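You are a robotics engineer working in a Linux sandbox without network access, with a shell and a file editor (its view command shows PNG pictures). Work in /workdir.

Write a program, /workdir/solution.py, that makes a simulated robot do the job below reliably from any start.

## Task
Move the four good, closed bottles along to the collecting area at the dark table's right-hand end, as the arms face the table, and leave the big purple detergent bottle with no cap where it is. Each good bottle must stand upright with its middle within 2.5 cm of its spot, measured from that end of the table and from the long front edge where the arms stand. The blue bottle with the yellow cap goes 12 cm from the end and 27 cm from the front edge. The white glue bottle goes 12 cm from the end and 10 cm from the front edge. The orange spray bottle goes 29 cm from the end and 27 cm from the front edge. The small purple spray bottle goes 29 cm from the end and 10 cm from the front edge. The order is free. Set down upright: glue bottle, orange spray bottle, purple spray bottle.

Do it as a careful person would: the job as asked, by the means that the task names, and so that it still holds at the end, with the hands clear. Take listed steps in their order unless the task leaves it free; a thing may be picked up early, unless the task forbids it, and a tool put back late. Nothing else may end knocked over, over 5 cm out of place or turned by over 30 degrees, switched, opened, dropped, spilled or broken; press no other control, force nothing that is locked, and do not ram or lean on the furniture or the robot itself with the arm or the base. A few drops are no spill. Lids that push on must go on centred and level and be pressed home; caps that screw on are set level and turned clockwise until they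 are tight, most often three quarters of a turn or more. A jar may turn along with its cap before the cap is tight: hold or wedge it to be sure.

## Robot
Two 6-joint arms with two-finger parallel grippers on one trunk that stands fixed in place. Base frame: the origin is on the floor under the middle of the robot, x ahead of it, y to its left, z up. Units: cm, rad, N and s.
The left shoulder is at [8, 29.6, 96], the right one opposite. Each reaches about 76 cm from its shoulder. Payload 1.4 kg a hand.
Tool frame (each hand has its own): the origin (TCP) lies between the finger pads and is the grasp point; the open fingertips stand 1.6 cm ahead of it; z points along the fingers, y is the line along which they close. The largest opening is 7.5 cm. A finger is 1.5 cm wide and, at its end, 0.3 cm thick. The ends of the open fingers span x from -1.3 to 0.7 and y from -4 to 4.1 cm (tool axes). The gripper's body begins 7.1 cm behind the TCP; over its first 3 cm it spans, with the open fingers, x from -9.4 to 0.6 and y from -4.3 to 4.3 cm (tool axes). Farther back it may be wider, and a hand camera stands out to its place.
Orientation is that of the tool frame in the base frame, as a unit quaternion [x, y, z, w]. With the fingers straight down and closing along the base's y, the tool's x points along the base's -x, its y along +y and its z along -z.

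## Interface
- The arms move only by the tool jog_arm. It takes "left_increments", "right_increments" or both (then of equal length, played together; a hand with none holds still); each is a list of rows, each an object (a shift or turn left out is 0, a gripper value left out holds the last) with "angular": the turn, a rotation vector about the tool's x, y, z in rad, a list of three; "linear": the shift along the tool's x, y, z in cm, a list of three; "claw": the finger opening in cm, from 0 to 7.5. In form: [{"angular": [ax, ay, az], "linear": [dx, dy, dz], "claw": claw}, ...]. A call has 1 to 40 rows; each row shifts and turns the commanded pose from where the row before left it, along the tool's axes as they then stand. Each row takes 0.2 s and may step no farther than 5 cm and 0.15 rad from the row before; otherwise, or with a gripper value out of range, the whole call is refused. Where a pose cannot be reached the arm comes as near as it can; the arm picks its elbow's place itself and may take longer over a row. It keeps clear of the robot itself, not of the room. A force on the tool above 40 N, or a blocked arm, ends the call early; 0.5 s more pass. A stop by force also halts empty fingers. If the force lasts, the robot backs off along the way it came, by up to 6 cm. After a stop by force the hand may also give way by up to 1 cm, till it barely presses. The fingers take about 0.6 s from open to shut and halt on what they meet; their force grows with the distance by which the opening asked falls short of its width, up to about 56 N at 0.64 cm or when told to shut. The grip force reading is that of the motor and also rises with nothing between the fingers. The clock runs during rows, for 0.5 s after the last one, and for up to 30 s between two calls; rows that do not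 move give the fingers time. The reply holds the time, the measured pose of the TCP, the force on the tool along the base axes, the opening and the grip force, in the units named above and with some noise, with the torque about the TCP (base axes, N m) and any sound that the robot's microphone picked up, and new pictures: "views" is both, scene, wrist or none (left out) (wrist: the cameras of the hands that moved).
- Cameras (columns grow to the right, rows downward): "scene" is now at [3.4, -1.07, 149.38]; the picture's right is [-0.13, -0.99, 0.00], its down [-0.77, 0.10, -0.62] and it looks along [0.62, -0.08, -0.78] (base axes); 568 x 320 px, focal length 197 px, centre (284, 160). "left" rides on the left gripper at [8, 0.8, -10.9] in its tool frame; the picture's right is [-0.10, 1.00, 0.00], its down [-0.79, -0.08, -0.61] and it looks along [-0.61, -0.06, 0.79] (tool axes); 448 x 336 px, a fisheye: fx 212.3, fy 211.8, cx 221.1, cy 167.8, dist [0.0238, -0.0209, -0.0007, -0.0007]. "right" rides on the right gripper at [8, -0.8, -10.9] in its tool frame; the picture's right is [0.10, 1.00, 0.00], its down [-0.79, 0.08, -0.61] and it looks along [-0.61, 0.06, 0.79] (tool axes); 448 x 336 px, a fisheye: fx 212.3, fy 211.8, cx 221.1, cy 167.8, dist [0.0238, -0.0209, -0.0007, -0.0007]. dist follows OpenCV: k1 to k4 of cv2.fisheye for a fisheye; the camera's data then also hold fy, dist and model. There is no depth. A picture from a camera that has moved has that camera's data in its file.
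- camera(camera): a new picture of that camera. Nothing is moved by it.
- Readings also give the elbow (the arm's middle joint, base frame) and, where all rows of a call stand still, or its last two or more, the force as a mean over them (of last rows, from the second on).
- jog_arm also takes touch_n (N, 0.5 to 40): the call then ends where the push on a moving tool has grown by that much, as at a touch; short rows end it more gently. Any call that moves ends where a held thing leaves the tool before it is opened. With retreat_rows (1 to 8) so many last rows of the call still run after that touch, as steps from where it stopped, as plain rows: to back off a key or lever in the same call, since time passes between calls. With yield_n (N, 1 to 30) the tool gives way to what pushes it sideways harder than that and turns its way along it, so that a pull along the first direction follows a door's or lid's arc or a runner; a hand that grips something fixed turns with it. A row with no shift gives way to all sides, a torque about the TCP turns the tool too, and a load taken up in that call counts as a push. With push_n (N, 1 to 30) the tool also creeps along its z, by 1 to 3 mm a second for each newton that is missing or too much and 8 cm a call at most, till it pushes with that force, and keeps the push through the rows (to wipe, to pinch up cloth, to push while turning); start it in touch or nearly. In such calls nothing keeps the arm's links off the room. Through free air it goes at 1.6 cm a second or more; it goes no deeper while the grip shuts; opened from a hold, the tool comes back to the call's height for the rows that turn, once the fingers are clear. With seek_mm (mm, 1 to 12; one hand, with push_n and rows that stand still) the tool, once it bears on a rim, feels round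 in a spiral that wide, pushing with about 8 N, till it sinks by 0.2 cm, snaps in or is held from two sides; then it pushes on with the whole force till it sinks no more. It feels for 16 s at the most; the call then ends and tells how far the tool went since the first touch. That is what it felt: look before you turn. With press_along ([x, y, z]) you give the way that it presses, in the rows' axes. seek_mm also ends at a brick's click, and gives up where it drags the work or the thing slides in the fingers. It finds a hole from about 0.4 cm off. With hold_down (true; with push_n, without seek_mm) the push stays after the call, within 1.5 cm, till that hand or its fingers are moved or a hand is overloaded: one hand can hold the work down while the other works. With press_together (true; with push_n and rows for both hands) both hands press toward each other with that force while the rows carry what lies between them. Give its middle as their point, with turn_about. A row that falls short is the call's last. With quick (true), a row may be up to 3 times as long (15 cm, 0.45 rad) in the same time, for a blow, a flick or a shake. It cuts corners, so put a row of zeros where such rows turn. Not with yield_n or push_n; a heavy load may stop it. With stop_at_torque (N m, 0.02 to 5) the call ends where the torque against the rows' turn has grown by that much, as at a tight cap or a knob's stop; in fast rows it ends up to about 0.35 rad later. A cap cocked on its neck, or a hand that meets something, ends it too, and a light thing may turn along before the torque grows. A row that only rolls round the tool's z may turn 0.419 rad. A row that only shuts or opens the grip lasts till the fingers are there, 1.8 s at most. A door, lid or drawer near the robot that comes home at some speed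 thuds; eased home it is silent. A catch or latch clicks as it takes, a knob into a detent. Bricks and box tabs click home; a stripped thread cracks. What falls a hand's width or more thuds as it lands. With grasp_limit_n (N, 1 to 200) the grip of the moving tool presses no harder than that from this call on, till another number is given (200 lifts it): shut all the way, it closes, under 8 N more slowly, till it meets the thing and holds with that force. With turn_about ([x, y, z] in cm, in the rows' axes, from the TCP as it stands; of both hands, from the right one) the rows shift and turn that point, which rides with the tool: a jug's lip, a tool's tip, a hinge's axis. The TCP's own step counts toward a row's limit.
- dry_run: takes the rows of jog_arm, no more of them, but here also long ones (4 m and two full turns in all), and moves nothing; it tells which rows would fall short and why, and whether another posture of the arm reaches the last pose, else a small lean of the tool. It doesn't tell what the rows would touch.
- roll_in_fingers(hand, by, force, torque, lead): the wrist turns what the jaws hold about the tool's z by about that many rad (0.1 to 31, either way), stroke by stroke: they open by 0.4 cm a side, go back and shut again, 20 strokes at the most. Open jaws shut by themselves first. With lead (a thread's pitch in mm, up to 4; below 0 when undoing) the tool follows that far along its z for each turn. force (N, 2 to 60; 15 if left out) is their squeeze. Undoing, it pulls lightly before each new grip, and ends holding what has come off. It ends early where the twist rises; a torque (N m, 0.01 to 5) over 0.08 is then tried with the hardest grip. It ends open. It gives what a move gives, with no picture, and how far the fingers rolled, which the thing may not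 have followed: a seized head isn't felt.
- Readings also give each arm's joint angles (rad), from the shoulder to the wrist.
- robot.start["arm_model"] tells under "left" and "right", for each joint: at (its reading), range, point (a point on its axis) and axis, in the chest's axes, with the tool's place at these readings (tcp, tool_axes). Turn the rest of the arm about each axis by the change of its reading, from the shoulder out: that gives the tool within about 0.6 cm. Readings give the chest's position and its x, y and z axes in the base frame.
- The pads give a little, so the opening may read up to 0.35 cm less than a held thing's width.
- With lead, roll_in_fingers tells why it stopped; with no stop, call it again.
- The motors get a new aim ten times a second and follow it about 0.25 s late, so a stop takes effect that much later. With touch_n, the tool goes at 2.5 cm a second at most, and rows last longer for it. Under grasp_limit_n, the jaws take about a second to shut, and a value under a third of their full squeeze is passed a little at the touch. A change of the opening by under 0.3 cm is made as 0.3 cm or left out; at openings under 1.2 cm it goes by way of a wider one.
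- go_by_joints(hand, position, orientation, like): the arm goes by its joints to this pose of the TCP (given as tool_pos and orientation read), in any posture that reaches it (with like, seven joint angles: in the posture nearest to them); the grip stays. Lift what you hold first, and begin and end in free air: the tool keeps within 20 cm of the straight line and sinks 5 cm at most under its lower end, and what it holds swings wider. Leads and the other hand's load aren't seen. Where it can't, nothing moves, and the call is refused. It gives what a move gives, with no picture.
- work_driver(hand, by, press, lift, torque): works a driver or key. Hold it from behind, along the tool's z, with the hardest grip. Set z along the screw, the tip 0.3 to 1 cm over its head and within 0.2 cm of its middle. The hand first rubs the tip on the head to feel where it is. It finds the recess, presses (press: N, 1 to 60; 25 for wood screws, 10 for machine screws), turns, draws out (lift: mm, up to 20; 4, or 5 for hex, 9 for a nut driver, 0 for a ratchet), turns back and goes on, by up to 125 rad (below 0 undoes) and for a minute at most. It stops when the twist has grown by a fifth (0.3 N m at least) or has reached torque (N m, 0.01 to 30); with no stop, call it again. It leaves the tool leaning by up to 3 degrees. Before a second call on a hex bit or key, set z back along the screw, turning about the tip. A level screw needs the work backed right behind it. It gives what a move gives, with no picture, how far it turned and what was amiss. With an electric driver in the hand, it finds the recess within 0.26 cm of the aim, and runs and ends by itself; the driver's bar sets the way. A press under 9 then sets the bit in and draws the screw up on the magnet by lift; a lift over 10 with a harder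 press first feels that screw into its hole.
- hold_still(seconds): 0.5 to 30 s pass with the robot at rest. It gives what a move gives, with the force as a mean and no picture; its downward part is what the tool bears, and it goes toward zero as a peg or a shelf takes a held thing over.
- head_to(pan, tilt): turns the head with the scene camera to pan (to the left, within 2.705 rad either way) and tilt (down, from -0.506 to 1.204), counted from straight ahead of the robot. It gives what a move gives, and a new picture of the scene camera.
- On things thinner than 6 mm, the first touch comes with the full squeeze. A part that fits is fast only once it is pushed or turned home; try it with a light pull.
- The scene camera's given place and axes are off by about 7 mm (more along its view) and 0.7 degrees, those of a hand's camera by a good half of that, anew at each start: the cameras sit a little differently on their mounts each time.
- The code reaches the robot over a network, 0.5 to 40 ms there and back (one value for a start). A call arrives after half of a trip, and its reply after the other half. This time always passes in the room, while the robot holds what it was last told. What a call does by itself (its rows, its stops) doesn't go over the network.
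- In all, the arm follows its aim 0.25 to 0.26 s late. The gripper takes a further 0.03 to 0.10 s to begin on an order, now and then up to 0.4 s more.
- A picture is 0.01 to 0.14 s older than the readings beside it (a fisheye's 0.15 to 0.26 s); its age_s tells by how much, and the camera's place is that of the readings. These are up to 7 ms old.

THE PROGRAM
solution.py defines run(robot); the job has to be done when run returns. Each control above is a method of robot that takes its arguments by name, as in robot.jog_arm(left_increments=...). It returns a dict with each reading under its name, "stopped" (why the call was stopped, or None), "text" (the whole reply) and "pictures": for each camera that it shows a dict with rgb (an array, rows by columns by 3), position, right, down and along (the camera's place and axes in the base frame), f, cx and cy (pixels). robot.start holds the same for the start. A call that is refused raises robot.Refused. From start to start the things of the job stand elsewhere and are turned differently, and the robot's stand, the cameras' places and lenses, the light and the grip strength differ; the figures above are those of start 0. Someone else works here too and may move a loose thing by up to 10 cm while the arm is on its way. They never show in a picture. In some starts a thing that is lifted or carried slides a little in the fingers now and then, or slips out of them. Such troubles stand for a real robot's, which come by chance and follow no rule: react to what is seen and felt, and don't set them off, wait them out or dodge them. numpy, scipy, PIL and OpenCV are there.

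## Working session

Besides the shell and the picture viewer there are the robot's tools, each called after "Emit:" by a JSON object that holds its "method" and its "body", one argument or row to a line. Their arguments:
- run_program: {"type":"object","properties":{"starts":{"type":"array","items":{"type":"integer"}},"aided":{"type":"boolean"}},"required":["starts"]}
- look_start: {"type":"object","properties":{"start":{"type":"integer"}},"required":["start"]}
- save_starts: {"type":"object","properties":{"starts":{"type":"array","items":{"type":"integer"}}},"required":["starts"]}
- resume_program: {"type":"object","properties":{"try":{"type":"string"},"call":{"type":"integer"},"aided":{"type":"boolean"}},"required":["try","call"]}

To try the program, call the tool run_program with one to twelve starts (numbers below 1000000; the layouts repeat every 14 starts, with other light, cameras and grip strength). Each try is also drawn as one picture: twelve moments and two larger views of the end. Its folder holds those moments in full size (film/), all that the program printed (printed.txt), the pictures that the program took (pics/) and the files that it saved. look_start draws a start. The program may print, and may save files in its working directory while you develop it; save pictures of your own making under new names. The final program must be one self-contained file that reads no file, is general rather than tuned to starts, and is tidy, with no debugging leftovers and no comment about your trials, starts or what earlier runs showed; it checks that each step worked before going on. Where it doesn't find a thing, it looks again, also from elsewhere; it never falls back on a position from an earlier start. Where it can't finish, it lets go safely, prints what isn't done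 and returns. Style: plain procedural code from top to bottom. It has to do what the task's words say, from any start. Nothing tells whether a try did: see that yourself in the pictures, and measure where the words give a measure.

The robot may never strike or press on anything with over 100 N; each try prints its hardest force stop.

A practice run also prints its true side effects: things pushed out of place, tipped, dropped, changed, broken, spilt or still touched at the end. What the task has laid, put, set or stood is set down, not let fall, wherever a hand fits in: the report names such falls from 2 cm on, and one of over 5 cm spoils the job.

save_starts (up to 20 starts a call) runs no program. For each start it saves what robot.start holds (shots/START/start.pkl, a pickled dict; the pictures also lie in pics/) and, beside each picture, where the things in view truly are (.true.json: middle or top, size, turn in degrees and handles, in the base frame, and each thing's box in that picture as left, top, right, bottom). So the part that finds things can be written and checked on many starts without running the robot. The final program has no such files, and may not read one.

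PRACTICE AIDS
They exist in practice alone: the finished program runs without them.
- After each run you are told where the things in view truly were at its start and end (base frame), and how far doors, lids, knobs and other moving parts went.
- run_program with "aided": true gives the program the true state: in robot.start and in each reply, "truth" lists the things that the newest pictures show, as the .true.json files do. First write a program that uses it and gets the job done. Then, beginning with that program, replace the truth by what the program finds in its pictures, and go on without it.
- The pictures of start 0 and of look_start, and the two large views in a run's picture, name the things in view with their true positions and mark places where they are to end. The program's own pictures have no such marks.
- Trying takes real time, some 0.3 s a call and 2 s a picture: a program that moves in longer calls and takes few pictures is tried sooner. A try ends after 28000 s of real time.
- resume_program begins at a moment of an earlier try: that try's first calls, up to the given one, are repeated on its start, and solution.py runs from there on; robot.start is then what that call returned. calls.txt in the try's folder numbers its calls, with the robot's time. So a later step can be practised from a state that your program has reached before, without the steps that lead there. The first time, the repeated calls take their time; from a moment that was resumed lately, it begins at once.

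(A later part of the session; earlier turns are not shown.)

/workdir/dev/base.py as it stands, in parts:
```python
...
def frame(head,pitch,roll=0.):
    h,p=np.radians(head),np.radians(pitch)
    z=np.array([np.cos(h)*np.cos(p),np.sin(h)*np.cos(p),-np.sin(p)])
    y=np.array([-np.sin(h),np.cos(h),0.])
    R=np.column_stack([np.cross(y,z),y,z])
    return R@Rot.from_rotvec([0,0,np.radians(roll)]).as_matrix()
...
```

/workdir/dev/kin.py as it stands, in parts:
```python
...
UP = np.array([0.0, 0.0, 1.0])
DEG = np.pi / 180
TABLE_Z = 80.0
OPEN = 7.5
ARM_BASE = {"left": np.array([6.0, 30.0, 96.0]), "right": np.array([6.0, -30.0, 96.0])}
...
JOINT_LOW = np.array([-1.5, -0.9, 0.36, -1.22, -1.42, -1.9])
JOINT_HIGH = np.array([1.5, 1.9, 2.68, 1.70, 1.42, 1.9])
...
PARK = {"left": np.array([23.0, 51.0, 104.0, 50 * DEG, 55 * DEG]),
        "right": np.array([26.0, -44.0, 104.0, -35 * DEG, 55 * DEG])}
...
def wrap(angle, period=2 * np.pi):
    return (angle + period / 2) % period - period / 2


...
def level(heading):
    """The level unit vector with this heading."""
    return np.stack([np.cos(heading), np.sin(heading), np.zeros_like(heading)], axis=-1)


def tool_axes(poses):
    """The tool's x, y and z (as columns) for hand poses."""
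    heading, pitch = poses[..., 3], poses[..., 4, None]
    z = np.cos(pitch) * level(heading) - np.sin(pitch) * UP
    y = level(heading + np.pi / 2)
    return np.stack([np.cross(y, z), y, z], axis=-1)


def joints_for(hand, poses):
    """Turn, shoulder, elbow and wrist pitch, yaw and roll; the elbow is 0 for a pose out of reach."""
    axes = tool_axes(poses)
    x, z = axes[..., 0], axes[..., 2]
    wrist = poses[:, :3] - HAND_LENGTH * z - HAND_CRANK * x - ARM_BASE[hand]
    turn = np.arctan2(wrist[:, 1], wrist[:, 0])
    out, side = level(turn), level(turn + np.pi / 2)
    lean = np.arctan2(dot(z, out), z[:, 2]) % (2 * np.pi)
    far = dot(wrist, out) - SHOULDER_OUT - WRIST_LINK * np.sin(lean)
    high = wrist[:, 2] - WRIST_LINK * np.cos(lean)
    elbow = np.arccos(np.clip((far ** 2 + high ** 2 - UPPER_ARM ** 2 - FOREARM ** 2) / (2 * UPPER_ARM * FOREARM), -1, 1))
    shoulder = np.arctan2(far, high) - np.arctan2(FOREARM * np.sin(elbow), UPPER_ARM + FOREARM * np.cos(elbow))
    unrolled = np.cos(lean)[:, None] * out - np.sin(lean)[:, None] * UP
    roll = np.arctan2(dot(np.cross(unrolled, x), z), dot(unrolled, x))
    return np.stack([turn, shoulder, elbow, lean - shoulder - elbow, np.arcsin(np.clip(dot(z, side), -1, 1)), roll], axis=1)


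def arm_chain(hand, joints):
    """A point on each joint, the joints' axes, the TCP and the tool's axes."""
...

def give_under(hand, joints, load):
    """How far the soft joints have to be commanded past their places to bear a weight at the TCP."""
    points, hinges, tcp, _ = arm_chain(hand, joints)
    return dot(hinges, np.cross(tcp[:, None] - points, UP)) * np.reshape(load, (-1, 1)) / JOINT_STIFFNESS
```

View /workdir/pics/m.png

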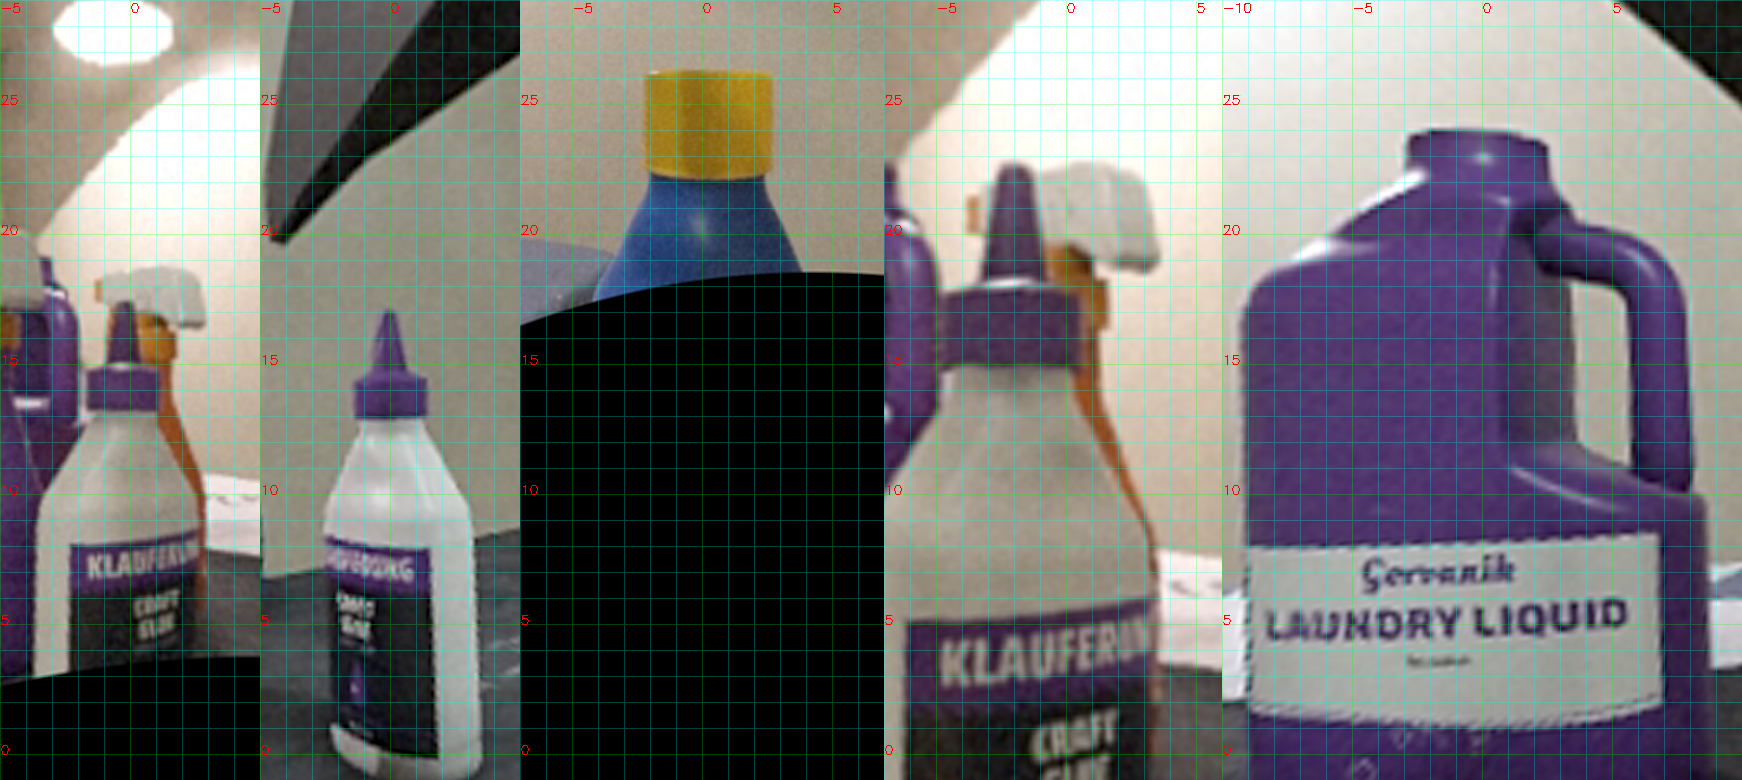

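```bash
cd /workdir; python3 - <<'E'
s=open('dev/kin.py').read()
s=s.replace('''def joints_for(hand, poses):
    """Turn, shoulder, elbow and wrist pitch, yaw and roll; the elbow is 0 for a pose out of reach."""
    axes = tool_axes(poses)
    x, z = axes[..., 0], axes[..., 2]
    wrist = poses[:, :3] - HAND''','''def joints_for(hand, tcp, axes):
    """Turn, shoulder, elbow and wrist pitch, yaw and roll; the elbow is 0 for a place out of reach."""
    x, z = axes[..., 0], axes[..., 2]
    wrist = tcp - HAND''')
s=s.replace('''def give_under(''','''def pose_joints(hand, poses):
    return joints_for(hand, poses[:, :3], tool_axes(poses))


def give_under(''')
open('dev/kin.py','w').write(s)
E
cat > dev/shapes.py <<'E'


# ---------------------------------------------------------------- the bottles
# A bottle's own frame: z up its neck from its foot, x along its wide side (to a sprayer's nozzle).
# Its place on the table is (x, y, yaw) of that frame. Its shape is a list of (colour, rings).

def oval(power):
    """Points round a unit outline that is the more square the higher the power."""
    angle = np.linspace(0, 2 * np.pi, 24, endpoint=False)
    return [np.sign(v) * np.abs(v) ** (2 / power) for v in (np.cos(angle), np.sin(angle))]


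def stack(*rows, shift=0.0):
    """Level rings from rows of (height, half width, half thickness, squareness)."""
    return np.array([np.stack([shift + a * oval(n)[0], b * oval(n)[1], np.full(24, z)], axis=1) for z, a, b, n in rows])


def bar(*rows):
    """Upright rings along x from rows of (x, bottom, top, half thickness)."""
    u, v = oval(6)
    return np.array([np.stack([np.full(24, x), b * u, (low + high + (high - low) * v) / 2], axis=1) for x, low, high, b in rows])


def sprayer(colour):
    return [(colour, stack((0.1, 4.1, 2.4, 2.6), (1, 4.3, 2.6, 2.6), (7, 4.3, 2.6, 2.6), (9, 3.8, 2.4, 2.4), (11, 2.9, 2.0, 2.2),
                           (13, 1.9, 1.6, 2), (14.5, 1.4, 1.35, 2), (16.3, 1.35, 1.35, 2))),
            ("orange", stack((16.3, 1.65, 1.65, 2), (18.2, 1.65, 1.65, 2))),
            ("orange", stack((18.2, 1.1, 1.1, 2), (19.2, 1.1, 1.1, 2))),
            ("white", bar((-3.6, 18.3, 20.0, 1.4), (-3.0, 18.3, 21.8, 1.4), (-1.8, 18.9, 22.5, 1.4), (1.0, 19.5, 22.5, 1.4),
                          (4.4, 20.1, 22.5, 1.4))),
            ("orange", bar((4.4, 20.4, 22.1, 0.85), (5.65, 20.4, 22.1, 0.85)))]


SHAPES = {
    "blue bottle": [
        ("blue", stack((0.1, 5.2, 3.0, 2.8), (1, 5.6, 3.3, 2.8), (5, 5.6, 3.3, 2.8), (9, 5.1, 3.1, 2.8), (15, 5.6, 3.3, 2.8),
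                       (17, 5.4, 3.2, 2.6), (18.5, 4.7, 3.0, 2.4), (20.5, 3.3, 2.6, 2.2), (22, 2.3, 2.2, 2), (23, 2.2, 2.2, 2))),
        ("yellow", stack((23, 2.5, 2.5, 2), (26.6, 2.5, 2.5, 2)))],
    "glue bottle": [
        ("white", stack((0.1, 3.1, 1.9, 3), (0.8, 3.3, 2.1, 3), (8.5, 3.3, 2.1, 3), (10, 2.9, 1.95, 2.8), (11.5, 2.1, 1.6, 2.4),
                        (13.1, 1.2, 1.2, 2))),
        ("purple", stack((13.1, 1.45, 1.45, 2), (14.8, 1.45, 1.45, 2))),
        ("purple", stack((14.8, 0.7, 0.7, 2), (17.5, 0.25, 0.25, 2)))],
    "orange sprayer": sprayer("orange"),
    "purple sprayer": sprayer("purple"),
    "detergent": [
        ("purple", stack((0.1, 8.0, 4.4, 4), (1, 8.25, 4.6, 4), (12.5, 8.25, 4.6, 4))),
        ("purple", stack((12.5, 5.6, 4.6, 4), (21, 5.6, 4.6, 4), (24, 2.8, 2.8, 2), (26.5, 2.6, 2.6, 2), shift=2.0)),
        ("purple", stack((12.5, 1.2, 1.2, 2), (22, 1.2, 1.2, 2), shift=-6.7))],
}

# spot: from the table's end and from its front edge. grip: height and width of what the fingers take.
# middle: how far the middle lies from the neck. flat: the grip is on flat sides, else on a round cap.
JOBS = {
    "blue bottle": {"spot": (12, 27), "grip": (24.7, 5.0), "middle": 0.0, "flat": False, "weight": 10.0, "pitch": 35},
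    "orange sprayer": {"spot": (29, 27), "grip": (20.7, 2.8), "middle": 0.65, "flat": True, "weight": 3.0, "pitch": 55},
    "glue bottle": {"spot": (12, 10), "grip": (14.2, 2.9), "middle": 0.0, "flat": False, "weight": 2.5, "pitch": 30},
    "purple sprayer": {"spot": (29, 10), "grip": (20.7, 2.8), "middle": 0.65, "flat": True, "weight": 3.0, "pitch": 55},
}


def placed(points, x, y, yaw, z=TABLE_Z):
    """Points of a bottle's own frame in the base frame; the places may be arrays."""
    c, s = np.cos(yaw), np.sin(yaw)
    u, v, w = points[..., 0], points[..., 1], points[..., 2]
    return np.stack(np.broadcast_arrays(x + c * u - s * v, y + s * u + c * v, z + w), axis=-1)


def skin(name, gap):
    """Points on a bottle's surface, about this far apart."""
    points = np.vstack([np.linspace(a, b, 2 + int(np.abs(b - a).max() / 0.5)).reshape(-1, 3)
                        for _, rings in SHAPES[name] for a, b in zip(rings, rings[1:])])
    return points[np.unique(np.round(points / gap), axis=0, return_index=True)[1]]


SKIN = {name: skin(name, 1.0) for name in SHAPES}
HULL = {name: skin(name, 5.0) for name in JOBS}


def middle_of(name, place):
    return place[:2] + JOBS[name]["middle"] * level(place[2])[:2]
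E
cat > dev/plan.py <<'E'


# ---------------------------------------------------------------- planning

# Balls (x, y, z, radius) that cover the hand, in tool axes: the fingers, the body and the camera's stalk.
HAND_BALLS = np.array([
    (-0.3, 4.0, 0.6, 1.2), (-0.3, -4.0, 0.6, 1.2), (-1.3, 4.4, -2.4, 2.0), (-1.3, -4.4, -2.4, 2.0),
    (-1.5, 4.6, -5.8, 2.4), (-1.5, -4.6, -5.8, 2.4), (-6.5, 4.2, -7.0, 2.8), (-6.5, -4.2, -7.0, 2.8),
    (-4.3, 0, -11, 3.4), (-4.3, 0, -15, 3.2), (-4.3, 0, -19, 3.4), (-10, 0, -17, 4.0),
    (1, 0, -12, 1.2), (4.5, 0, -12, 1.2), (8.3, 0, -11.8, 2.4)])
STAND_OFF = 11.0
LIFT = 1.4


def obstacles(world, but=None):
    points = [placed(SKIN[name], *place) for name, place in world.items() if name != but]
    return cKDTree(np.vstack(points + [np.zeros((1, 3))]))


def strain(hand, poses, tree, held=None):
    """A cost for each pose, for being near a joint's limit or near an obstacle; over 1000 it is impossible.

    held is (name, the bottle's yaw less the hand's heading) for a bottle in the hand."""
    shape, poses = poses.shape[:-1], poses.reshape(-1, 5)
    joints = pose_joints(hand, poses)
    points, _, tcp, axes = arm_chain(hand, joints)
    both = np.stack([joints, joints + give_under(hand, joints, 1.15 * JOBS[held[0]]["weight"] if held else 0.0)])
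    slack = np.minimum(both - JOINT_LOW, JOINT_HIGH - both).min(axis=(0, 2))
    forearm = np.linspace(points[:, 2], points[:, 3], 5, axis=1)
    centres = np.concatenate([poses[:, None, :3] + HAND_BALLS[:, :3] @ axes.transpose(0, 2, 1), forearm], axis=1)
    radii = np.r_[HAND_BALLS[:, 3], 6.0, np.full(4, 4.3)]
    room = (centres[..., 2] - radii).min(axis=1) - TABLE_Z + 1
    if held:
        x, y, z, heading = poses.T[:4, :, None]
        centres = np.concatenate([centres, placed(HULL[held[0]], x, y, heading + held[1], z - JOBS[held[0]]["grip"][0])], axis=1)
        radii = np.r_[radii, np.full(len(HULL[held[0]]), 0.7)]
    room = np.minimum(room, (tree.query(centres, distance_upper_bound=11.0)[0] - radii).min(axis=1))
    cost = np.clip(5 - room, 0, None) ** 2 + 60 * np.clip(0.3 - slack, 0, None) ** 2
    return (cost + 1000 * ((room < 0.5) | (slack < 0))).reshape(shape)


def route(hand, start, end, tree, held=None):
    """Four way points from start to end and their cost. A held bottle stays level and low all the way."""
    rng = np.random.default_rng(0)
    spread = np.array([9, 9, 0, 0.35, 0] if held else [9, 9, 7, 0.35, 0.25])
    best = np.linspace(start, end, 4)
    for scale in (1.0, 1.0, 0.6, 0.35):
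        ways = np.repeat(best[None], 50, axis=0)
        ways[1:, 1:3] += scale * spread * (0.8 * rng.normal(size=(49, 1, 5)) + 0.6 * rng.normal(size=(49, 2, 5)))
        costs = strain(hand, np.linspace(ways[:, :-1], ways[:, 1:], 12, axis=2), tree, held).reshape(len(ways), -1)
        length = np.linalg.norm(np.diff(ways, axis=1) * [1, 1, 1, 15, 15], axis=2).sum(axis=1)
        costs = costs.max(axis=1) + 2 * costs.mean(axis=1) + 0.04 * length
        best = ways[costs.argmin()]
    return best, costs.min()


def backed_off(poses, distance):
    """Poses moved back along the way by which the hand comes to a bottle and leaves it."""
    slope = np.maximum(poses[..., 4, None], 20 * DEG)
    back = np.sin(slope) * UP - np.cos(slope) * level(poses[..., 3])
    return poses + distance * np.concatenate([back, np.zeros_like(back[..., :2])], axis=-1)


def grips_at(name, xy, hand):
    """All the hand's poses worth trying on a bottle that stands there: pitches by headings."""
    job = JOBS[name]
    towards = np.arctan2(*(xy - ARM_BASE[hand][:2])[::-1])
    pitch, heading = np.meshgrid(np.arange(0, job["pitch"] + 1, 5) * DEG, towards + np.arange(-100, 101, 5) * DEG, indexing="ij")
    return np.stack(np.broadcast_arrays(xy[0], xy[1], TABLE_Z + job["grip"][0], heading, pitch), axis=-1), heading - towards


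def access_cost(hand, grips, tree, held):
    """The cost of coming to these grips with open fingers, and of holding the bottle there."""
    coming = strain(hand, np.stack([backed_off(grips, d) for d in np.linspace(0, STAND_OFF, 5)]), tree).max(axis=0)
    return np.maximum(coming, strain(hand, grips + [0, 0, LIFT, 0, 0], tree, held))


def grip_choices(world, name, hand, xy):
    """The best pairs of poses to take a bottle and to stand it at xy: (cost, pick, put, held), cheapest first."""
    job, place, tree = JOBS[name], world[name], obstacles(world, name)
    picks, swing = grips_at(name, place[:2], hand)
    pick_cost = 0.5 * swing ** 2 + 2 * (picks[..., 4] - job["pitch"] * DEG / 2) ** 2
    if job["flat"]:
        skew = np.abs(wrap(picks[..., 3] - place[2]))
        skew = np.minimum(skew, 2.5 * (np.pi - skew) + 15 * DEG)
        pick_cost = pick_cost + (skew / (8 * DEG)) ** 2 + 1000 * (skew > 36 * DEG)
    pick_cost = pick_cost + access_cost(hand, picks, tree, None)
    puts, swing = grips_at(name, xy, hand)
    choices = []
    for row, column in enumerate(pick_cost.argmin(axis=1)):
        if pick_cost[row, column] < 1000:
            pick = picks[row, column]
            turn = wrap(place[2] - pick[3])
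            held = (name, turn - wrap(turn, np.pi) if job["flat"] else turn)
            puts[row, :, :2] -= job["middle"] * level(puts[row, :, 3] + held[1])[:, :2]
            put_cost = swing[row] ** 2 + access_cost(hand, puts[row], tree, held)
            choices.append((pick_cost[row, column] + put_cost.min(), pick, puts[row, put_cost.argmin()], held))
    return sorted((choice for choice in choices if choice[0] < 1000), key=lambda choice: choice[0])


def moved(world, name, put, held):
    return {**world, name: np.array([put[0], put[1], put[3] + held[1]])}


def plan_carry(world, name, hand, xy):
    """The whole way of one hand that takes a bottle to xy, or None."""
    for cost, pick, put, held in grip_choices(world, name, hand, xy)[:3]:
        lift = [0, 0, LIFT, 0, 0]
        carry, carry_cost = route(hand, pick + lift, put + lift, obstacles(world, name), held)
        come, come_cost = route(hand, PARK[hand], backed_off(pick, STAND_OFF), obstacles(world))
        leave_cost = route(hand, backed_off(put, STAND_OFF), PARK[hand], obstacles(moved(world, name, put, held)))[1]
        if max(carry_cost, come_cost, leave_cost) < 1000:
            return {"name": name, "hand": hand, "xy": xy, "pick": pick, "put": put, "held": held, "come": come,
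                    "cost": cost + 0.3 * (carry_cost + come_cost + leave_cost)}
    return None


def cheapest(plans):
    return min((plan for plan in plans if plan), key=lambda plan: plan["cost"], default=None)


def plan_relay(world, name, goals):
    """The first of two carries, for a bottle that no hand can take to its spot in one."""
    front = min(goal[0] for goal in goals.values())
    edge = max(goal[1] for goal in goals.values())
    options = []
    for xy in (np.array([front + dx, edge + dy]) for dx in (0, 8) for dy in (0, 10, 20)):
        for hand, other in (("left", "right"), ("right", "left")):
            for cost, _, put, held in grip_choices(world, name, hand, xy)[:1]:
                onward = grip_choices(moved(world, name, put, held), name, other, goals[name])
                if onward:
                    options.append((cost + onward[0][0], onward[0][0], hand, xy))
    for _, onward, hand, xy in sorted(options, key=lambda option: option[0])[:4]:
        plan = plan_carry(world, name, hand, xy)
        if plan:
            return {**plan, "cost": plan["cost"] + onward + 6}
    return None


def plan_next(world, names, goals):
    """The next carry: of the first of these bottles that is easy to move, else the least hard one."""
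    plans = []
    for name in names:
        plan = cheapest(plan_carry(world, name, hand, goals[name]) for hand in ARM_BASE)
        if plan is None or plan["cost"] > 20:
            plan = cheapest([plan, plan_relay(world, name, goals)])
        if plan and plan["cost"] <= 20:
            return plan
        plans.append(plan)
    return cheapest(plans)
E
cat > dev/simplan.py <<'E'
import json,time,sys
exec(''.join(open(f'dev/{n}.py').read() for n in ('kin','shapes','plan')))
np.set_printoptions(precision=1,suppress=True,linewidth=170)
NM={'fabric softener':'blue bottle','glue bottle':'glue bottle','stain spray bottle':'orange sprayer','linen spray bottle':'purple sprayer','laundry detergent':'detergent'}
def layout(s):
    w={}
    for c in ['scene','left','right']:
        for t in json.load(open(f'shots/{s}/pics/000_{c}.true.json'))['things']:
            if t['name'] in NM:
                n=NM[t['name']]; yaw=wrap(t['yaw']*DEG+np.pi); m=JOBS.get(n,{}).get('middle',0)
                w[n]=np.array([t['centre'][0]-m*np.cos(yaw),t['centre'][1]-m*np.sin(yaw),yaw])
            if t['name']=='table right end': corner=np.array(t['top'][:2])-[19.5,19]
    return w,{n:corner+j['spot'][::-1] for n,j in JOBS.items()}
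if __name__=='__main__':
  print({k:len(v) for k,v in HULL.items()})
  for s in map(int,sys.argv[1:]):
    w,goals=layout(s); t0=time.time(); out=[]
    for it in range(9):
        names=[n for n in JOBS if np.linalg.norm(middle_of(n,w[n])-goals[n])>1]
        if not names: break
        p=plan_next(w,names,goals)
        if not p: out.append('STUCK'); break
        out.append(f"{p['name'][:4]}/{p['hand'][0]} p{p['pick'][4]/DEG:.0f} h{p['pick'][3]/DEG:.0f}>{p['put'][3]/DEG:.0f}"+('' if p['xy'] is goals[p['name']] else f"@{p['xy']}")+f" c{p['cost']:.0f}")
        w=moved(w,p['name'],p['put'],p['held'])
    print(s,' | '.join(out),f'{time.time()-t0:.0f}s',flush=True)
E
export OMP_NUM_THREADS=1 OPENBLAS_NUM_THREADS=1; python3 dev/simplan.py 0 1 2 3 4 5 6 > /tmp/a.txt & python3 dev/simplan.py 7 8 9 10 11 12 13 > /tmp/b.txt; wait; cat /tmp/a.txt /tmp/b.txt
```

```text
{'blue bottle': 42, 'orange sprayer': 19, 'glue bottle': 11, 'purple sprayer': 19}
0 blue/r p10 h41>-1 c2 | glue/r p25 h50>-1 c2 | purp/r p0 h78>-5 c7 | oran/l p10 h64>-39@[57. -4.] c35 | oran/l p0 h-39>-56 c11 5s
1 blue/r p5 h49>4 c3 | oran/l p25 h65>-35 c13 | glue/r p20 h58>-19 c2 | purp/l p25 h67>-46 c11 2s
2 blue/r p15 h40>4 c2 | glue/r p25 h50>5 c2 | purp/r p0 h71>6 c11 | oran/l p10 h63>-58 c27 5s
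3 blue/r p5 h38>4 c2 | oran/l p10 h71>-33 c17 | glue/r p25 h48>5 c2 | purp/l p25 h66>-42 c11 2s
4 blue/r p0 h85>4 c4 | glue/r p25 h51>-14 c2 | purp/l p20 h65>-46 c23 | oran/l p20 h63>-50 c15 5s
5 blue/r p0 h29>4 c2 | oran/r p0 h85>21 c3 | glue/r p25 h45>-14 c2 | purp/r p25 h88>29 c2 2s
6 blue/r p15 h34>9 c2 | oran/r p5 h96>25 c12 | glue/r p25 h70>33 c3 | purp/r p25 h88>34 c2 2s
{'blue bottle': 42, 'orange sprayer': 19, 'glue bottle': 11, 'purple sprayer': 19}
7 blue/r p10 h51>4 c4 | oran/l p25 h69>-35 c11 | glue/r p25 h58>-14 c2 | purp/l p25 h68>-46 c11 2s
8 blue/r p15 h41>-1 c2 | glue/r p25 h49>-1 c2 | purp/l p30 h66>-46 c17 | oran/l p25 h63>-25@[57.  6.] c27 | oran/l p0 h-25>-51 c3 5s
9 blue/r p5 h28>4 c2 | glue/r p25 h50>5 c2 | purp/l p25 h62>-42 c20 | oran/l p15 h56>-43 c26 5s
10 blue/r p10 h36>4 c2 | glue/r p15 h80>-20 c2 | purp/l p25 h58>-42 c22 | oran/l p10 h65>-48 c20 5s
11 blue/r p0 h66>4 c10 | glue/r p25 h46>5 c2 | purp/l p25 h64>-42 c16 | oran/l p10 h71>-48 c16 4s
12 blue/r p20 h39>4 c2 | glue/r p25 h45>-14 c2 | purp/r p0 h86>-1 c6 | oran/l p20 h61>-60 c19 4s
13 blue/l p0 h6>-38@[49. -4.] c9 | blue/r p15 h31>9 c1 | glue/r p25 h44>12 c1 | purp/r p5 h91>31 c2 | oran/l p10 h54>-65 c32 6s
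```

```bash
cd /workdir; cat > dev/move.py <<'E'


# ---------------------------------------------------------------- moving a hand

def tool_place(reading, hand):
    return np.array(reading[hand + "_tool_pos"]), Rotation.from_quat(reading[hand + "_orientation"]).as_matrix()


def hand_pose(reading, hand):
    tcp, axes = tool_place(reading, hand)
    heading = np.arctan2(-axes[0, 1], axes[1, 1])
    return np.r_[tcp, heading, np.arctan2(-axes[2, 2], axes[:, 2] @ level(heading))]


def arm_state(reading, hand):
    """What is kept of an arm: the pose it is to hold, the weight it bears, a trim of its joints, its last command."""
    return {"pose": hand_pose(reading, hand), "load": 0.0, "trim": np.zeros(6), "command": tool_place(reading, hand)}


def drive(rig, hand, ways, step=3.0, load=None, trim=None):
    """Moves a hand through way points, by at most step cm a row, easing in and out. True if it went all the way."""
    arm = rig[hand]
    ways = np.vstack([arm["pose"], ways])
    load = arm["load"] if load is None else load
    trim = arm["trim"] if trim is None else trim
    along = np.r_[0, np.cumsum(np.linalg.norm(np.diff(ways, axis=0) * [1, 1, 1, 35, 35], axis=1) + 1e-6)]
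    length = along[-1] + abs(load - arm["load"]) + 35 * np.abs(trim - arm["trim"]).max()
    share = (1 - np.cos(np.linspace(0, np.pi, int(length * np.pi / 2 / step) + 3)[1:])) / 2
    poses = np.stack([np.interp(share * along[-1], along, column) for column in ways.T], axis=1)
    joints = pose_joints(hand, poses)
    joints += give_under(hand, joints, arm["load"] + share * (load - arm["load"])) + arm["trim"] + np.outer(share, trim - arm["trim"])
    rows = []
    for tcp, axes in zip(*arm_chain(hand, joints)[2:]):
        shift = (tcp - arm["command"][0]) @ arm["command"][1]
        turn = Rotation.from_matrix(arm["command"][1].T @ axes).as_rotvec()
        parts = 1 + int(max(np.linalg.norm(shift) / 4.9, np.linalg.norm(turn) / 0.145))
        rows += [{"linear": Rotation.from_rotvec(-turn * k / parts).apply(shift / parts).tolist(), "angular": (turn / parts).tolist()}
                 for k in range(parts)]
        arm["command"] = (tcp, axes)
    arm.update(pose=ways[-1], load=load, trim=trim)
    for first in range(0, len(rows), 40):
        rig["now"] = rig["robot"].jog_arm(**{hand + "_increments": rows[first:first + 40]})
        if rig["now"]["stopped"] or "short" in rig["now"]["text"]:
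            rig[hand] = arm_state(rig["now"], hand)
            return False
    return True


def settle(rig, hand, within=0.3):
    """Trims the joints' commands until the hand reads as near its pose as their friction lets it."""
    for _ in range(2):
        arm, (tcp, axes) = rig[hand], tool_place(rig["now"], hand)
        if np.linalg.norm(tcp - arm["pose"][:3]) < within:
            return
        miss = pose_joints(hand, arm["pose"][None])[0] - joints_for(hand, tcp[None], axes[None])[0]
        drive(rig, hand, arm["pose"], trim=np.clip(arm["trim"] + 0.8 * miss, -0.15, 0.15))


def set_fingers(rig, hand, opening):
    rig["now"] = rig["robot"].jog_arm(**{hand + "_increments": [{"claw": opening}, {}, {}]}, grasp_limit_n=40)
    return rig["now"][hand + "_width"]
E
cat > dev/e3.py <<'E'

import pickle
np.set_printoptions(precision=2,suppress=True,linewidth=170)
NM={'fabric softener':'blue bottle','glue bottle':'glue bottle','stain spray bottle':'orange sprayer','linen spray bottle':'purple sprayer','laundry detergent':'detergent'}
LOG=[]; TR={}; TW={}
def note(r):
    for t in r.get('truth',[]):
        if t['name'] in NM:
            n=NM[t['name']]; yaw=wrap(t['yaw']*DEG+np.pi); m=JOBS.get(n,{}).get('middle',0)
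            TW[n]=np.array([t['centre'][0]-m*np.cos(yaw),t['centre'][1]-m*np.sin(yaw),yaw]); TR[n]=t
        if t['name']=='table right end': TR['corner']=np.array(t['top'][:2])-[19.5,19]
def pic(rig,c,tag,name=None):
    g=rig['robot'].camera(camera=c); note(g); LOG.append((tag,name,c,{**rig['now'],**g},dict(TR)))
def rep(rig,h,tag,name=None):
    e=hand_pose(rig['now'],h)-rig[h]['pose']; t=TR.get(name)
    print(f"{tag:8s} t{rig['now']['t']:.0f} err{e[:3]} {np.round(e[3:]/DEG,1)} load {rig[h]['load']:.1f} w{rig['now'][h+'_width']}",
      '' if not t else f"| {t['centre']} yaw {t['yaw']} tilt {t['tilt']} foot {t['foot_top_z'][0]}",rig['now']['stopped'] or '')
def carry(rig,plan):
    h,n=plan['hand'],plan['name']; job=JOBS[n]
    print('PLAN',n,h,plan['pick']/[1,1,1,DEG,DEG],plan['put']/[1,1,1,DEG,DEG],round(plan['cost']))
    if not drive(rig,h,plan['come'],4): print('SHORT',rig['now']['text'])
    pick=plan['pick'].copy()
    for d in (STAND_OFF,6,2.5,0):
        pick[:2]=TW[n][:2]
        drive(rig,h,backed_off(pick,d),2); settle(rig,h); pic(rig,h,f'd{d}',n)
        if d==STAND_OFF: pic(rig,'scene','standoff',n)
        if np.linalg.norm(TW[n][:2]-pick[:2])>1:
            print('MOVED',TW[n]); drive(rig,h,route(h,rig[h]['pose'],PARK[h],obstacles(TW))[0],4,trim=np.zeros(6)); return
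    rep(rig,h,'at',n)
    set_fingers(rig,h,0); pic(rig,h,'closed',n); rep(rig,h,'closed',n)
    z0=hand_pose(rig['now'],h)[2]; up=pick.copy(); up[2]=z0+LIFT
    drive(rig,h,up,1,load=.8*job['weight'])
    def height(tol):
        for i in range(6):
            dz=rig[h]['pose'][2]-hand_pose(rig['now'],h)[2]
            if abs(dz)<tol: break
            drive(rig,h,rig[h]['pose'],1,load=rig[h]['load']+np.clip(dz,-1,1)); 
    rep(rig,h,'lift'); height(.3); pic(rig,h,'held',n); rep(rig,h,'held',n)
    put=plan['put'].copy(); put[2]=up[2]
    ways=route(h,up,put,obstacles(TW,n),plan['held'])[0]
    for w in ways[1:]:
        if not drive(rig,h,w,2): print('SHORT',rig['now']['text'])
        pic(rig,h,'carry',n); rep(rig,h,'carry',n); height(.5)
    settle(rig,h,.5); pic(rig,'scene','over',n); rep(rig,h,'over',n)
    put[2]=z0
    drive(rig,h,put,.5); drive(rig,h,put,1,load=0); pic(rig,'scene','down',n); rep(rig,h,'down',n)
    set_fingers(rig,h,OPEN); pic(rig,h,'open',n); rep(rig,h,'open',n)
    drive(rig,h,backed_off(put,STAND_OFF),2); pic(rig,h,'off',n)
    drive(rig,h,route(h,rig[h]['pose'],PARK[h],obstacles(TW))[0],4,trim=np.zeros(6))
def run(robot):
    rig={'robot':robot,'now':robot.start,**{h:arm_state(robot.start,h) for h in ARM_BASE}}; note(robot.start)
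    for h in ARM_BASE:
        p=rig[h]['pose']
        drive(rig,h,[[23,p[1],p[2]+1,0,p[4]],[23,p[1],104,0,70*DEG],PARK[h]])
    rig['now']=robot.head_to(pan=.1,tilt=.8)
    try:
        for it in range(9):
            pic(rig,'scene','survey')
            goals={n:TR['corner']+j['spot'][::-1] for n,j in JOBS.items()}
            names=[n for n in JOBS if np.linalg.norm(middle_of(n,TW[n])-goals[n])>2.5]
            if not names or any(TR[n]['tilt']>20 for n in JOBS): break
            p=plan_next(TW,names,goals)
            if not p: print('STUCK'); break
            carry(rig,p)
        print({n:np.round(middle_of(n,TW[n])-goals[n],1).tolist() for n in JOBS})
    finally: pickle.dump(LOG,open('log.pkl','wb'))
    if TEST:
        r=robot.jog_arm(left_increments=[{'linear':[-4,0,0]}]*14); print(r['stopped'],[l for l in r['text'].split('\n') if 'right' not in l])
        r=robot.jog_arm(left_increments=[{}]); print(r['stopped'],r['left_tool_pos'],r['left_orientation'])
        r=robot.jog_arm(left_increments=[{'linear':[4,0,0]}]); print(r['stopped'],r['left_tool_pos'],r['left_orientation'])
TEST=True
E
cat dev/kin.py dev/shapes.py dev/plan.py dev/move.py dev/e3.py > solution.py
```

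```text
(no output)
```

Emit:
{"method": "run_program", "body": {
  "starts": [1],
  "aided": true
}}

```text
start 1: the program ran to its end; ended at 306 s after 220 calls; force stops 0; side effects: sprayer tipped; picture: runs/006_start1/film.png
truly, at the start (base frame, cm): fabric softener middle [52.0, 23.4, 93.1], turned -90.0 degrees; table right end top [53.5, -19.0, 80.0], turned -90.0 degrees; glue bottle middle [42.5, 28.9, 88.7], turned 179.0 degrees; stain spray bottle middle [57.1, 39.5, 91.2], turned -90.0 degrees; linen spray bottle middle [43.4, 42.1, 91.2], turned -90.0 degrees; linen spray bottle trigger middle [43.4, 45.2, 98.0], turned to -0.0 degrees (shut 0.0, open 20.0); lid middle [52.0, 23.4, 104.8], turned -90.0 degrees; stain spray bottle trigger middle [57.1, 42.6, 98.0], turned to -0.0 degrees (shut 0.0, open 20.0); chevron reflector middle [65.4, 17.0, 80.0], its own corners [[62.7, 20.8, 80.0], [62.7, 13.2, 80.0], [69.0, 17.0, 80.0], [69.0, 17.0, 80.0]], 100% lying open; laundry detergent middle [54.0, 61.5, 94.1], turned -90.0 degrees
truly, at the end (base frame, cm): fabric softener middle [59.8, -25.8, 93.1], turned -136.0 degrees; table right end top [53.5, -19.0, 80.0], turned -90.0 degrees; glue bottle middle [42.2, -26.4, 88.8], turned 102.0 degrees; stain spray bottle middle [63.2, -8.3, 91.2], turned 143.0 degrees; linen spray bottle middle [48.5, -12.2, 84.1], turned 132.0 degrees; laundry detergent middle [54.0, 61.5, 94.1], turned -90.0 degrees; lid middle [59.8, -25.8, 104.8], turned -136.0 degrees
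truly, parts that move: linen spray bottle trigger turns from 0 (shut) to 20 (open) degrees: -0 at the start, -0 to -0 on the way, -0 at the end; stain spray bottle trigger turns from 0 (shut) to 20 (open) degrees: -0 at the start, -0 to -0 on the way, -0 at the end
5 w2.86 | [44.2, -25.8, 91.9] yaw 102.0 tilt 1 foot 83.1 
over     t215 err[ 0.06 -0.05 -0.39] [0.3 0.5] load 2.9 w2.86 | [43.4, -26.1, 90.8] yaw 102.0 tilt 2 foot 82.0 
down     t219 err[-0.55 -0.19 -0.96] [0.1 2. ] load 0.0 w2.86 | [42.7, -26.2, 88.8] yaw 102.0 tilt 3 foot 79.9 
open     t220 err[-0.37 -0.11 -0.71] [0.3 1.2] load 0.0 w7.49 | [42.1, -26.3, 88.8] yaw 102.0 tilt 1 foot 80.0 
PLAN purple sprayer left [ 43.4   41.45 100.7   67.02  25.  ] [ 43.55  -8.53 100.7  -45.74  25.  ] 11
at       t239 err[-0.1   0.02 -0.25] [-0.   0.1] load 0.0 w7.49 | [43.4, 42.1, 91.2] yaw -90.0 tilt 0 foot 80.0 
closed   t242 err[ 0.16 -0.04 -0.24] [0.1 0. ] load 0.0 w2.39 | [43.8, 42.4, 91.3] yaw -115.0 tilt 2 foot 80.0 
lift     t244 err[-0.07 -0.04 -1.24] [-0.2  1. ] load 2.4 w2.39  
held     t250 err[0.49 0.77 1.57] [ 1.9 -2.9] load 7.5 w2.42 | [43.8, 42.9, 91.3] yaw -113.0 tilt 3 foot 80.0 
carry    t256 err[0.75 0.36 1.62] [ 1.9 -2.9] load 7.5 w2.39 | [44.7, 26.2, 91.3] yaw -151.0 tilt 3 foot 79.9 
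carry    t268 err[0.72 1.35 1.52] [ 2.7 -2.9] load 1.5 w2.39 | [45.4, 11.4, 91.4] yaw 173.0 tilt 7 foot 79.9 
carry    t280 err[ 0.56  2.39 -2.51] [1.5 4.8] load -4.5 w2.94 | [44.8, 0.5, 90.4] yaw 136.0 tilt 38 foot 78.2 
over     t288 err[ 0.09  0.03 -0.47] [0.2 0.2] load 1.5 w2.39 | [41.8, -4.5, 91.2] yaw 133.0 tilt 28 foot 78.8 
down     t291 err[ 0.14 -0.19  0.78] [ 0.2 -1.1] load 0.0 w2.39 | [41.8, -4.7, 91.2] yaw 133.0 tilt 28 foot 78.8 
open     t293 err[-0.29 -0.63  0.78] [-0.7 -1.1] load 0.0 w7.49 | [48.5, -12.2, 84.1] yaw 137.0 tilt 85 foot 78.2 
{'blue bottle': [-1.2, 0.2], 'orange sprayer': [2.2, 0.7], 'glue bottle': [-1.8, -0.4], 'purple sprayer': [4.5, -3.2]}
None ['t: 304.2', 'left_tool_pos: [33.24, 63.28, 114.92]', 'left_orientation: [-0.398, 0.865, 0.129, 0.275]', 'left_contact_force: [-4.1, -6.0, -6.7]', 'left_moment: [0.15, -0.08, 0.03]', 'left_width: 7.49', 'left_finger_force: 0.1', 'left_joint angles: [-0.887, 0.522, 0.0, 0.483, 1.518, 1.56, -0.021]', 'left_elbow: [15.6, 41.78, 118.91]', 'left hand out of reach, approached as far as the arm can: row 5 (row 5: joint 4 at its end (1 is at the shoulder); short by 0.7 cm and 0.0 rad)', "left joints allow a turn about the tool's z of: [2.094, -2.094]", 'chest position: [0.01, 0.01, 96.0]', 'chest axes: [[1.0, 0.0, 0.0], [0.0, 1.0, 0.0], [0.0, 0.0, 1.0]]', 'head pan, tilt: [0.099, 0.799]']
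None [33.25, 63.28, 115.03] [-0.398, 0.865, 0.13, 0.277]
None [31.05, 60.61, 112.59] [-0.399, 0.867, 0.126, 0.27]
```

```bash
cd /workdir; sed -e 's/  */ /g' runs/006_start1/printed.txt | head -42; python3 - <<'E'
import sys; sys.path.insert(0,'dev')
import pickle,cv2,numpy as np
L=pickle.load(open('runs/006_start1/log.pkl','rb'))
ims=[]
for t,n,c,r,T in L:
    if n and 'spray' in n and c!='scene' and t in('d11.0','d2.5','d0','closed','held','carry'):
        i=cv2.rotate(r['pictures'][c]['rgb'],cv2.ROTATE_180)[60:,60:390,::-1].copy(); cv2.putText(i,t,(3,14),0,.5,(0,255,0),1); ims.append(i)
print(len(ims))
ims=[ims[i] for i in (0,1,2,3,4,7,8,9,10,11,12,14)]
cv2.imwrite('pics/m.png',(255*(np.vstack([np.hstack(ims[:6]),np.hstack(ims[6:12])])/255)**.75).astype(np.uint8))
E
```

```text
PLAN blue bottle right [ 52. 23.4 104.7 49.26 5. ] [ 61. -26. 104.7 4.16 5. ] 3
at t33 err[ 0.14 -0.03 0.26] [-0.2 -0.2] load 0.0 w7.49 | [52.0, 23.4, 93.1] yaw -90.0 tilt 0 foot 80.0 
closed t34 err[ 0.47 -0.32 0.37] [-1. -0.4] load 0.0 w4.89 | [51.6, 23.5, 93.2] yaw -90.0 tilt 2 foot 79.9 
lift t38 err[ 0.43 -0.23 -0.89] [-0.5 1. ] load 8.0 w4.89 
held t45 err[ 0. 0.21 -0.34] [0.5 0.1] load 12.4 w4.89 | [50.5, 24.4, 93.6] yaw -87.0 tilt 2 foot 80.3 
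SHORT t: 49.8
left_tool_pos: [22.98, 50.71, 103.78]
left_orientation: [-0.398, 0.868, 0.124, 0.268]
left_contact_force: [0.0, 0.4, 1.1]
left_moment: [0.03, -0.03, 0.0]
left_width: 7.49
left_finger_force: 0.0
left_joint angles: [-0.89, -0.379, 0.0, 1.967, 0.953, 1.555, -0.026]
left_elbow: [1.12, 24.0, 120.52]
right_tool_pos: [53.33, 8.12, 122.5]
right_orientation: [-0.144, 0.549, 0.258, 0.782]
right_contact_force: [0.0, 1.0, 0.6]
right_moment: [0.01, -0.01, 0.0]
right_width: 0.0
right_finger_force: 39.1
right_joint angles: [0.712, 0.377, 0.0, 1.531, -0.705, 1.698, 0.014]
right_elbow: [14.9, -22.31, 120.51]
right joints allow a turn about the tool's z of: [1.92, -1.92]
chest position: [0.01, 0.01, 96.0]
chest axes: [[1.0, 0.0, 0.0], [0.0, 1.0, 0.0], [0.0, 0.0, 1.0]]
head pan, tilt: [0.099, 0.799]
stopped in row 15 (right hand): the held thing left the tool; the commanded pose is now the measured one
carry t50 err[0. 0. 0.] [0. 0.] load 0.0 w0.0 | [52.7, 13.5, 93.2] yaw -99.0 tilt 1 foot 80.0 stopped in row 15 (right hand): the held thing left the tool; the commanded pose is now the measured one
carry t56 err[0.1 0.18 0.49] [ 0.1 -0.6] load 0.0 w0.0 | [52.5, 13.6, 93.2] yaw -99.0 tilt 0 foot 80.0 
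carry t59 err[-0.18 0. -0.13] [-0.1 0.2] load 0.0 w0.0 | [52.5, 13.6, 93.2] yaw -99.0 tilt 0 foot 80.0 
over t59 err[-0.18 0. -0.13] [-0.1 0.2] load 0.0 w0.0 | [52.5, 13.6, 93.2] yaw -99.0 tilt 0 foot 80.0 
down t62 err[-0.08 0. 0.54] [-0. -0.1] load 0.0 w0.0 | [52.5, 13.6, 93.2] yaw -99.0 tilt 0 foot 80.0 
open t63 err[-0.07 -0.01 0.53] [-0. -0.1] load 0.0 w7.46 | [52.5, 13.6, 93.2] yaw -99.0 tilt 0 foot 80.0 
PLAN blue bottle right [ 52.5 13.6 104.7 43.16 15. ] [ 61. -26. 104.7 4.16 15. ] 2
at t83 err[ 0.05 -0.19 0.15] [-0.1 -0.3] load 0.0 w7.49 | [52.5, 13.6, 93.1] yaw -99.0 tilt 0 foot 80.0 
closed t85 err[ 0.32 -0.48 0.24] [-0.7 -0.6] load 0.0 w4.89 | [52.1, 13.7, 93.2] yaw -99.0 tilt 2 foot 79.9 
lift t89 err[ 0.07 -0.39 -0.9 ] [-0.2 1.3] load 8.0 w4.89 
held t94 err[-0.06 0.08 -0.02] [ 0.1 -0. ] load 11.3 w4.89 | [51.3, 14.5, 94.1] yaw -97.0 tilt 2 foot 80.7 
carry t97 err[ 0.15 0.67 -0.48] [0.9 0.2] load 11.3 w4.89 | [54.4, 1.9, 94.0] yaw -109.0 tilt 2 foot 80.7 
carry t101 err[ 0.41 0.49 -0.29] [0.8 0.3] load 11.3 w4.89 | [57.7, -11.8, 94.5] yaw -123.0 tilt 1 foot 81.3 
carry t104 err[ 0.14 0.31 -0.33] [0.5 0.1] load 11.3 w4.89 | [60.4, -25.6, 94.6] yaw -136.0 tilt 1 foot 81.4 
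over t104 err[ 0.14 0.31 -0.33] [0.5 0.1] load 11.3 w4.89 | [60.4, -25.6, 94.6] yaw -136.0 tilt 1 foot 81.4 
16
```

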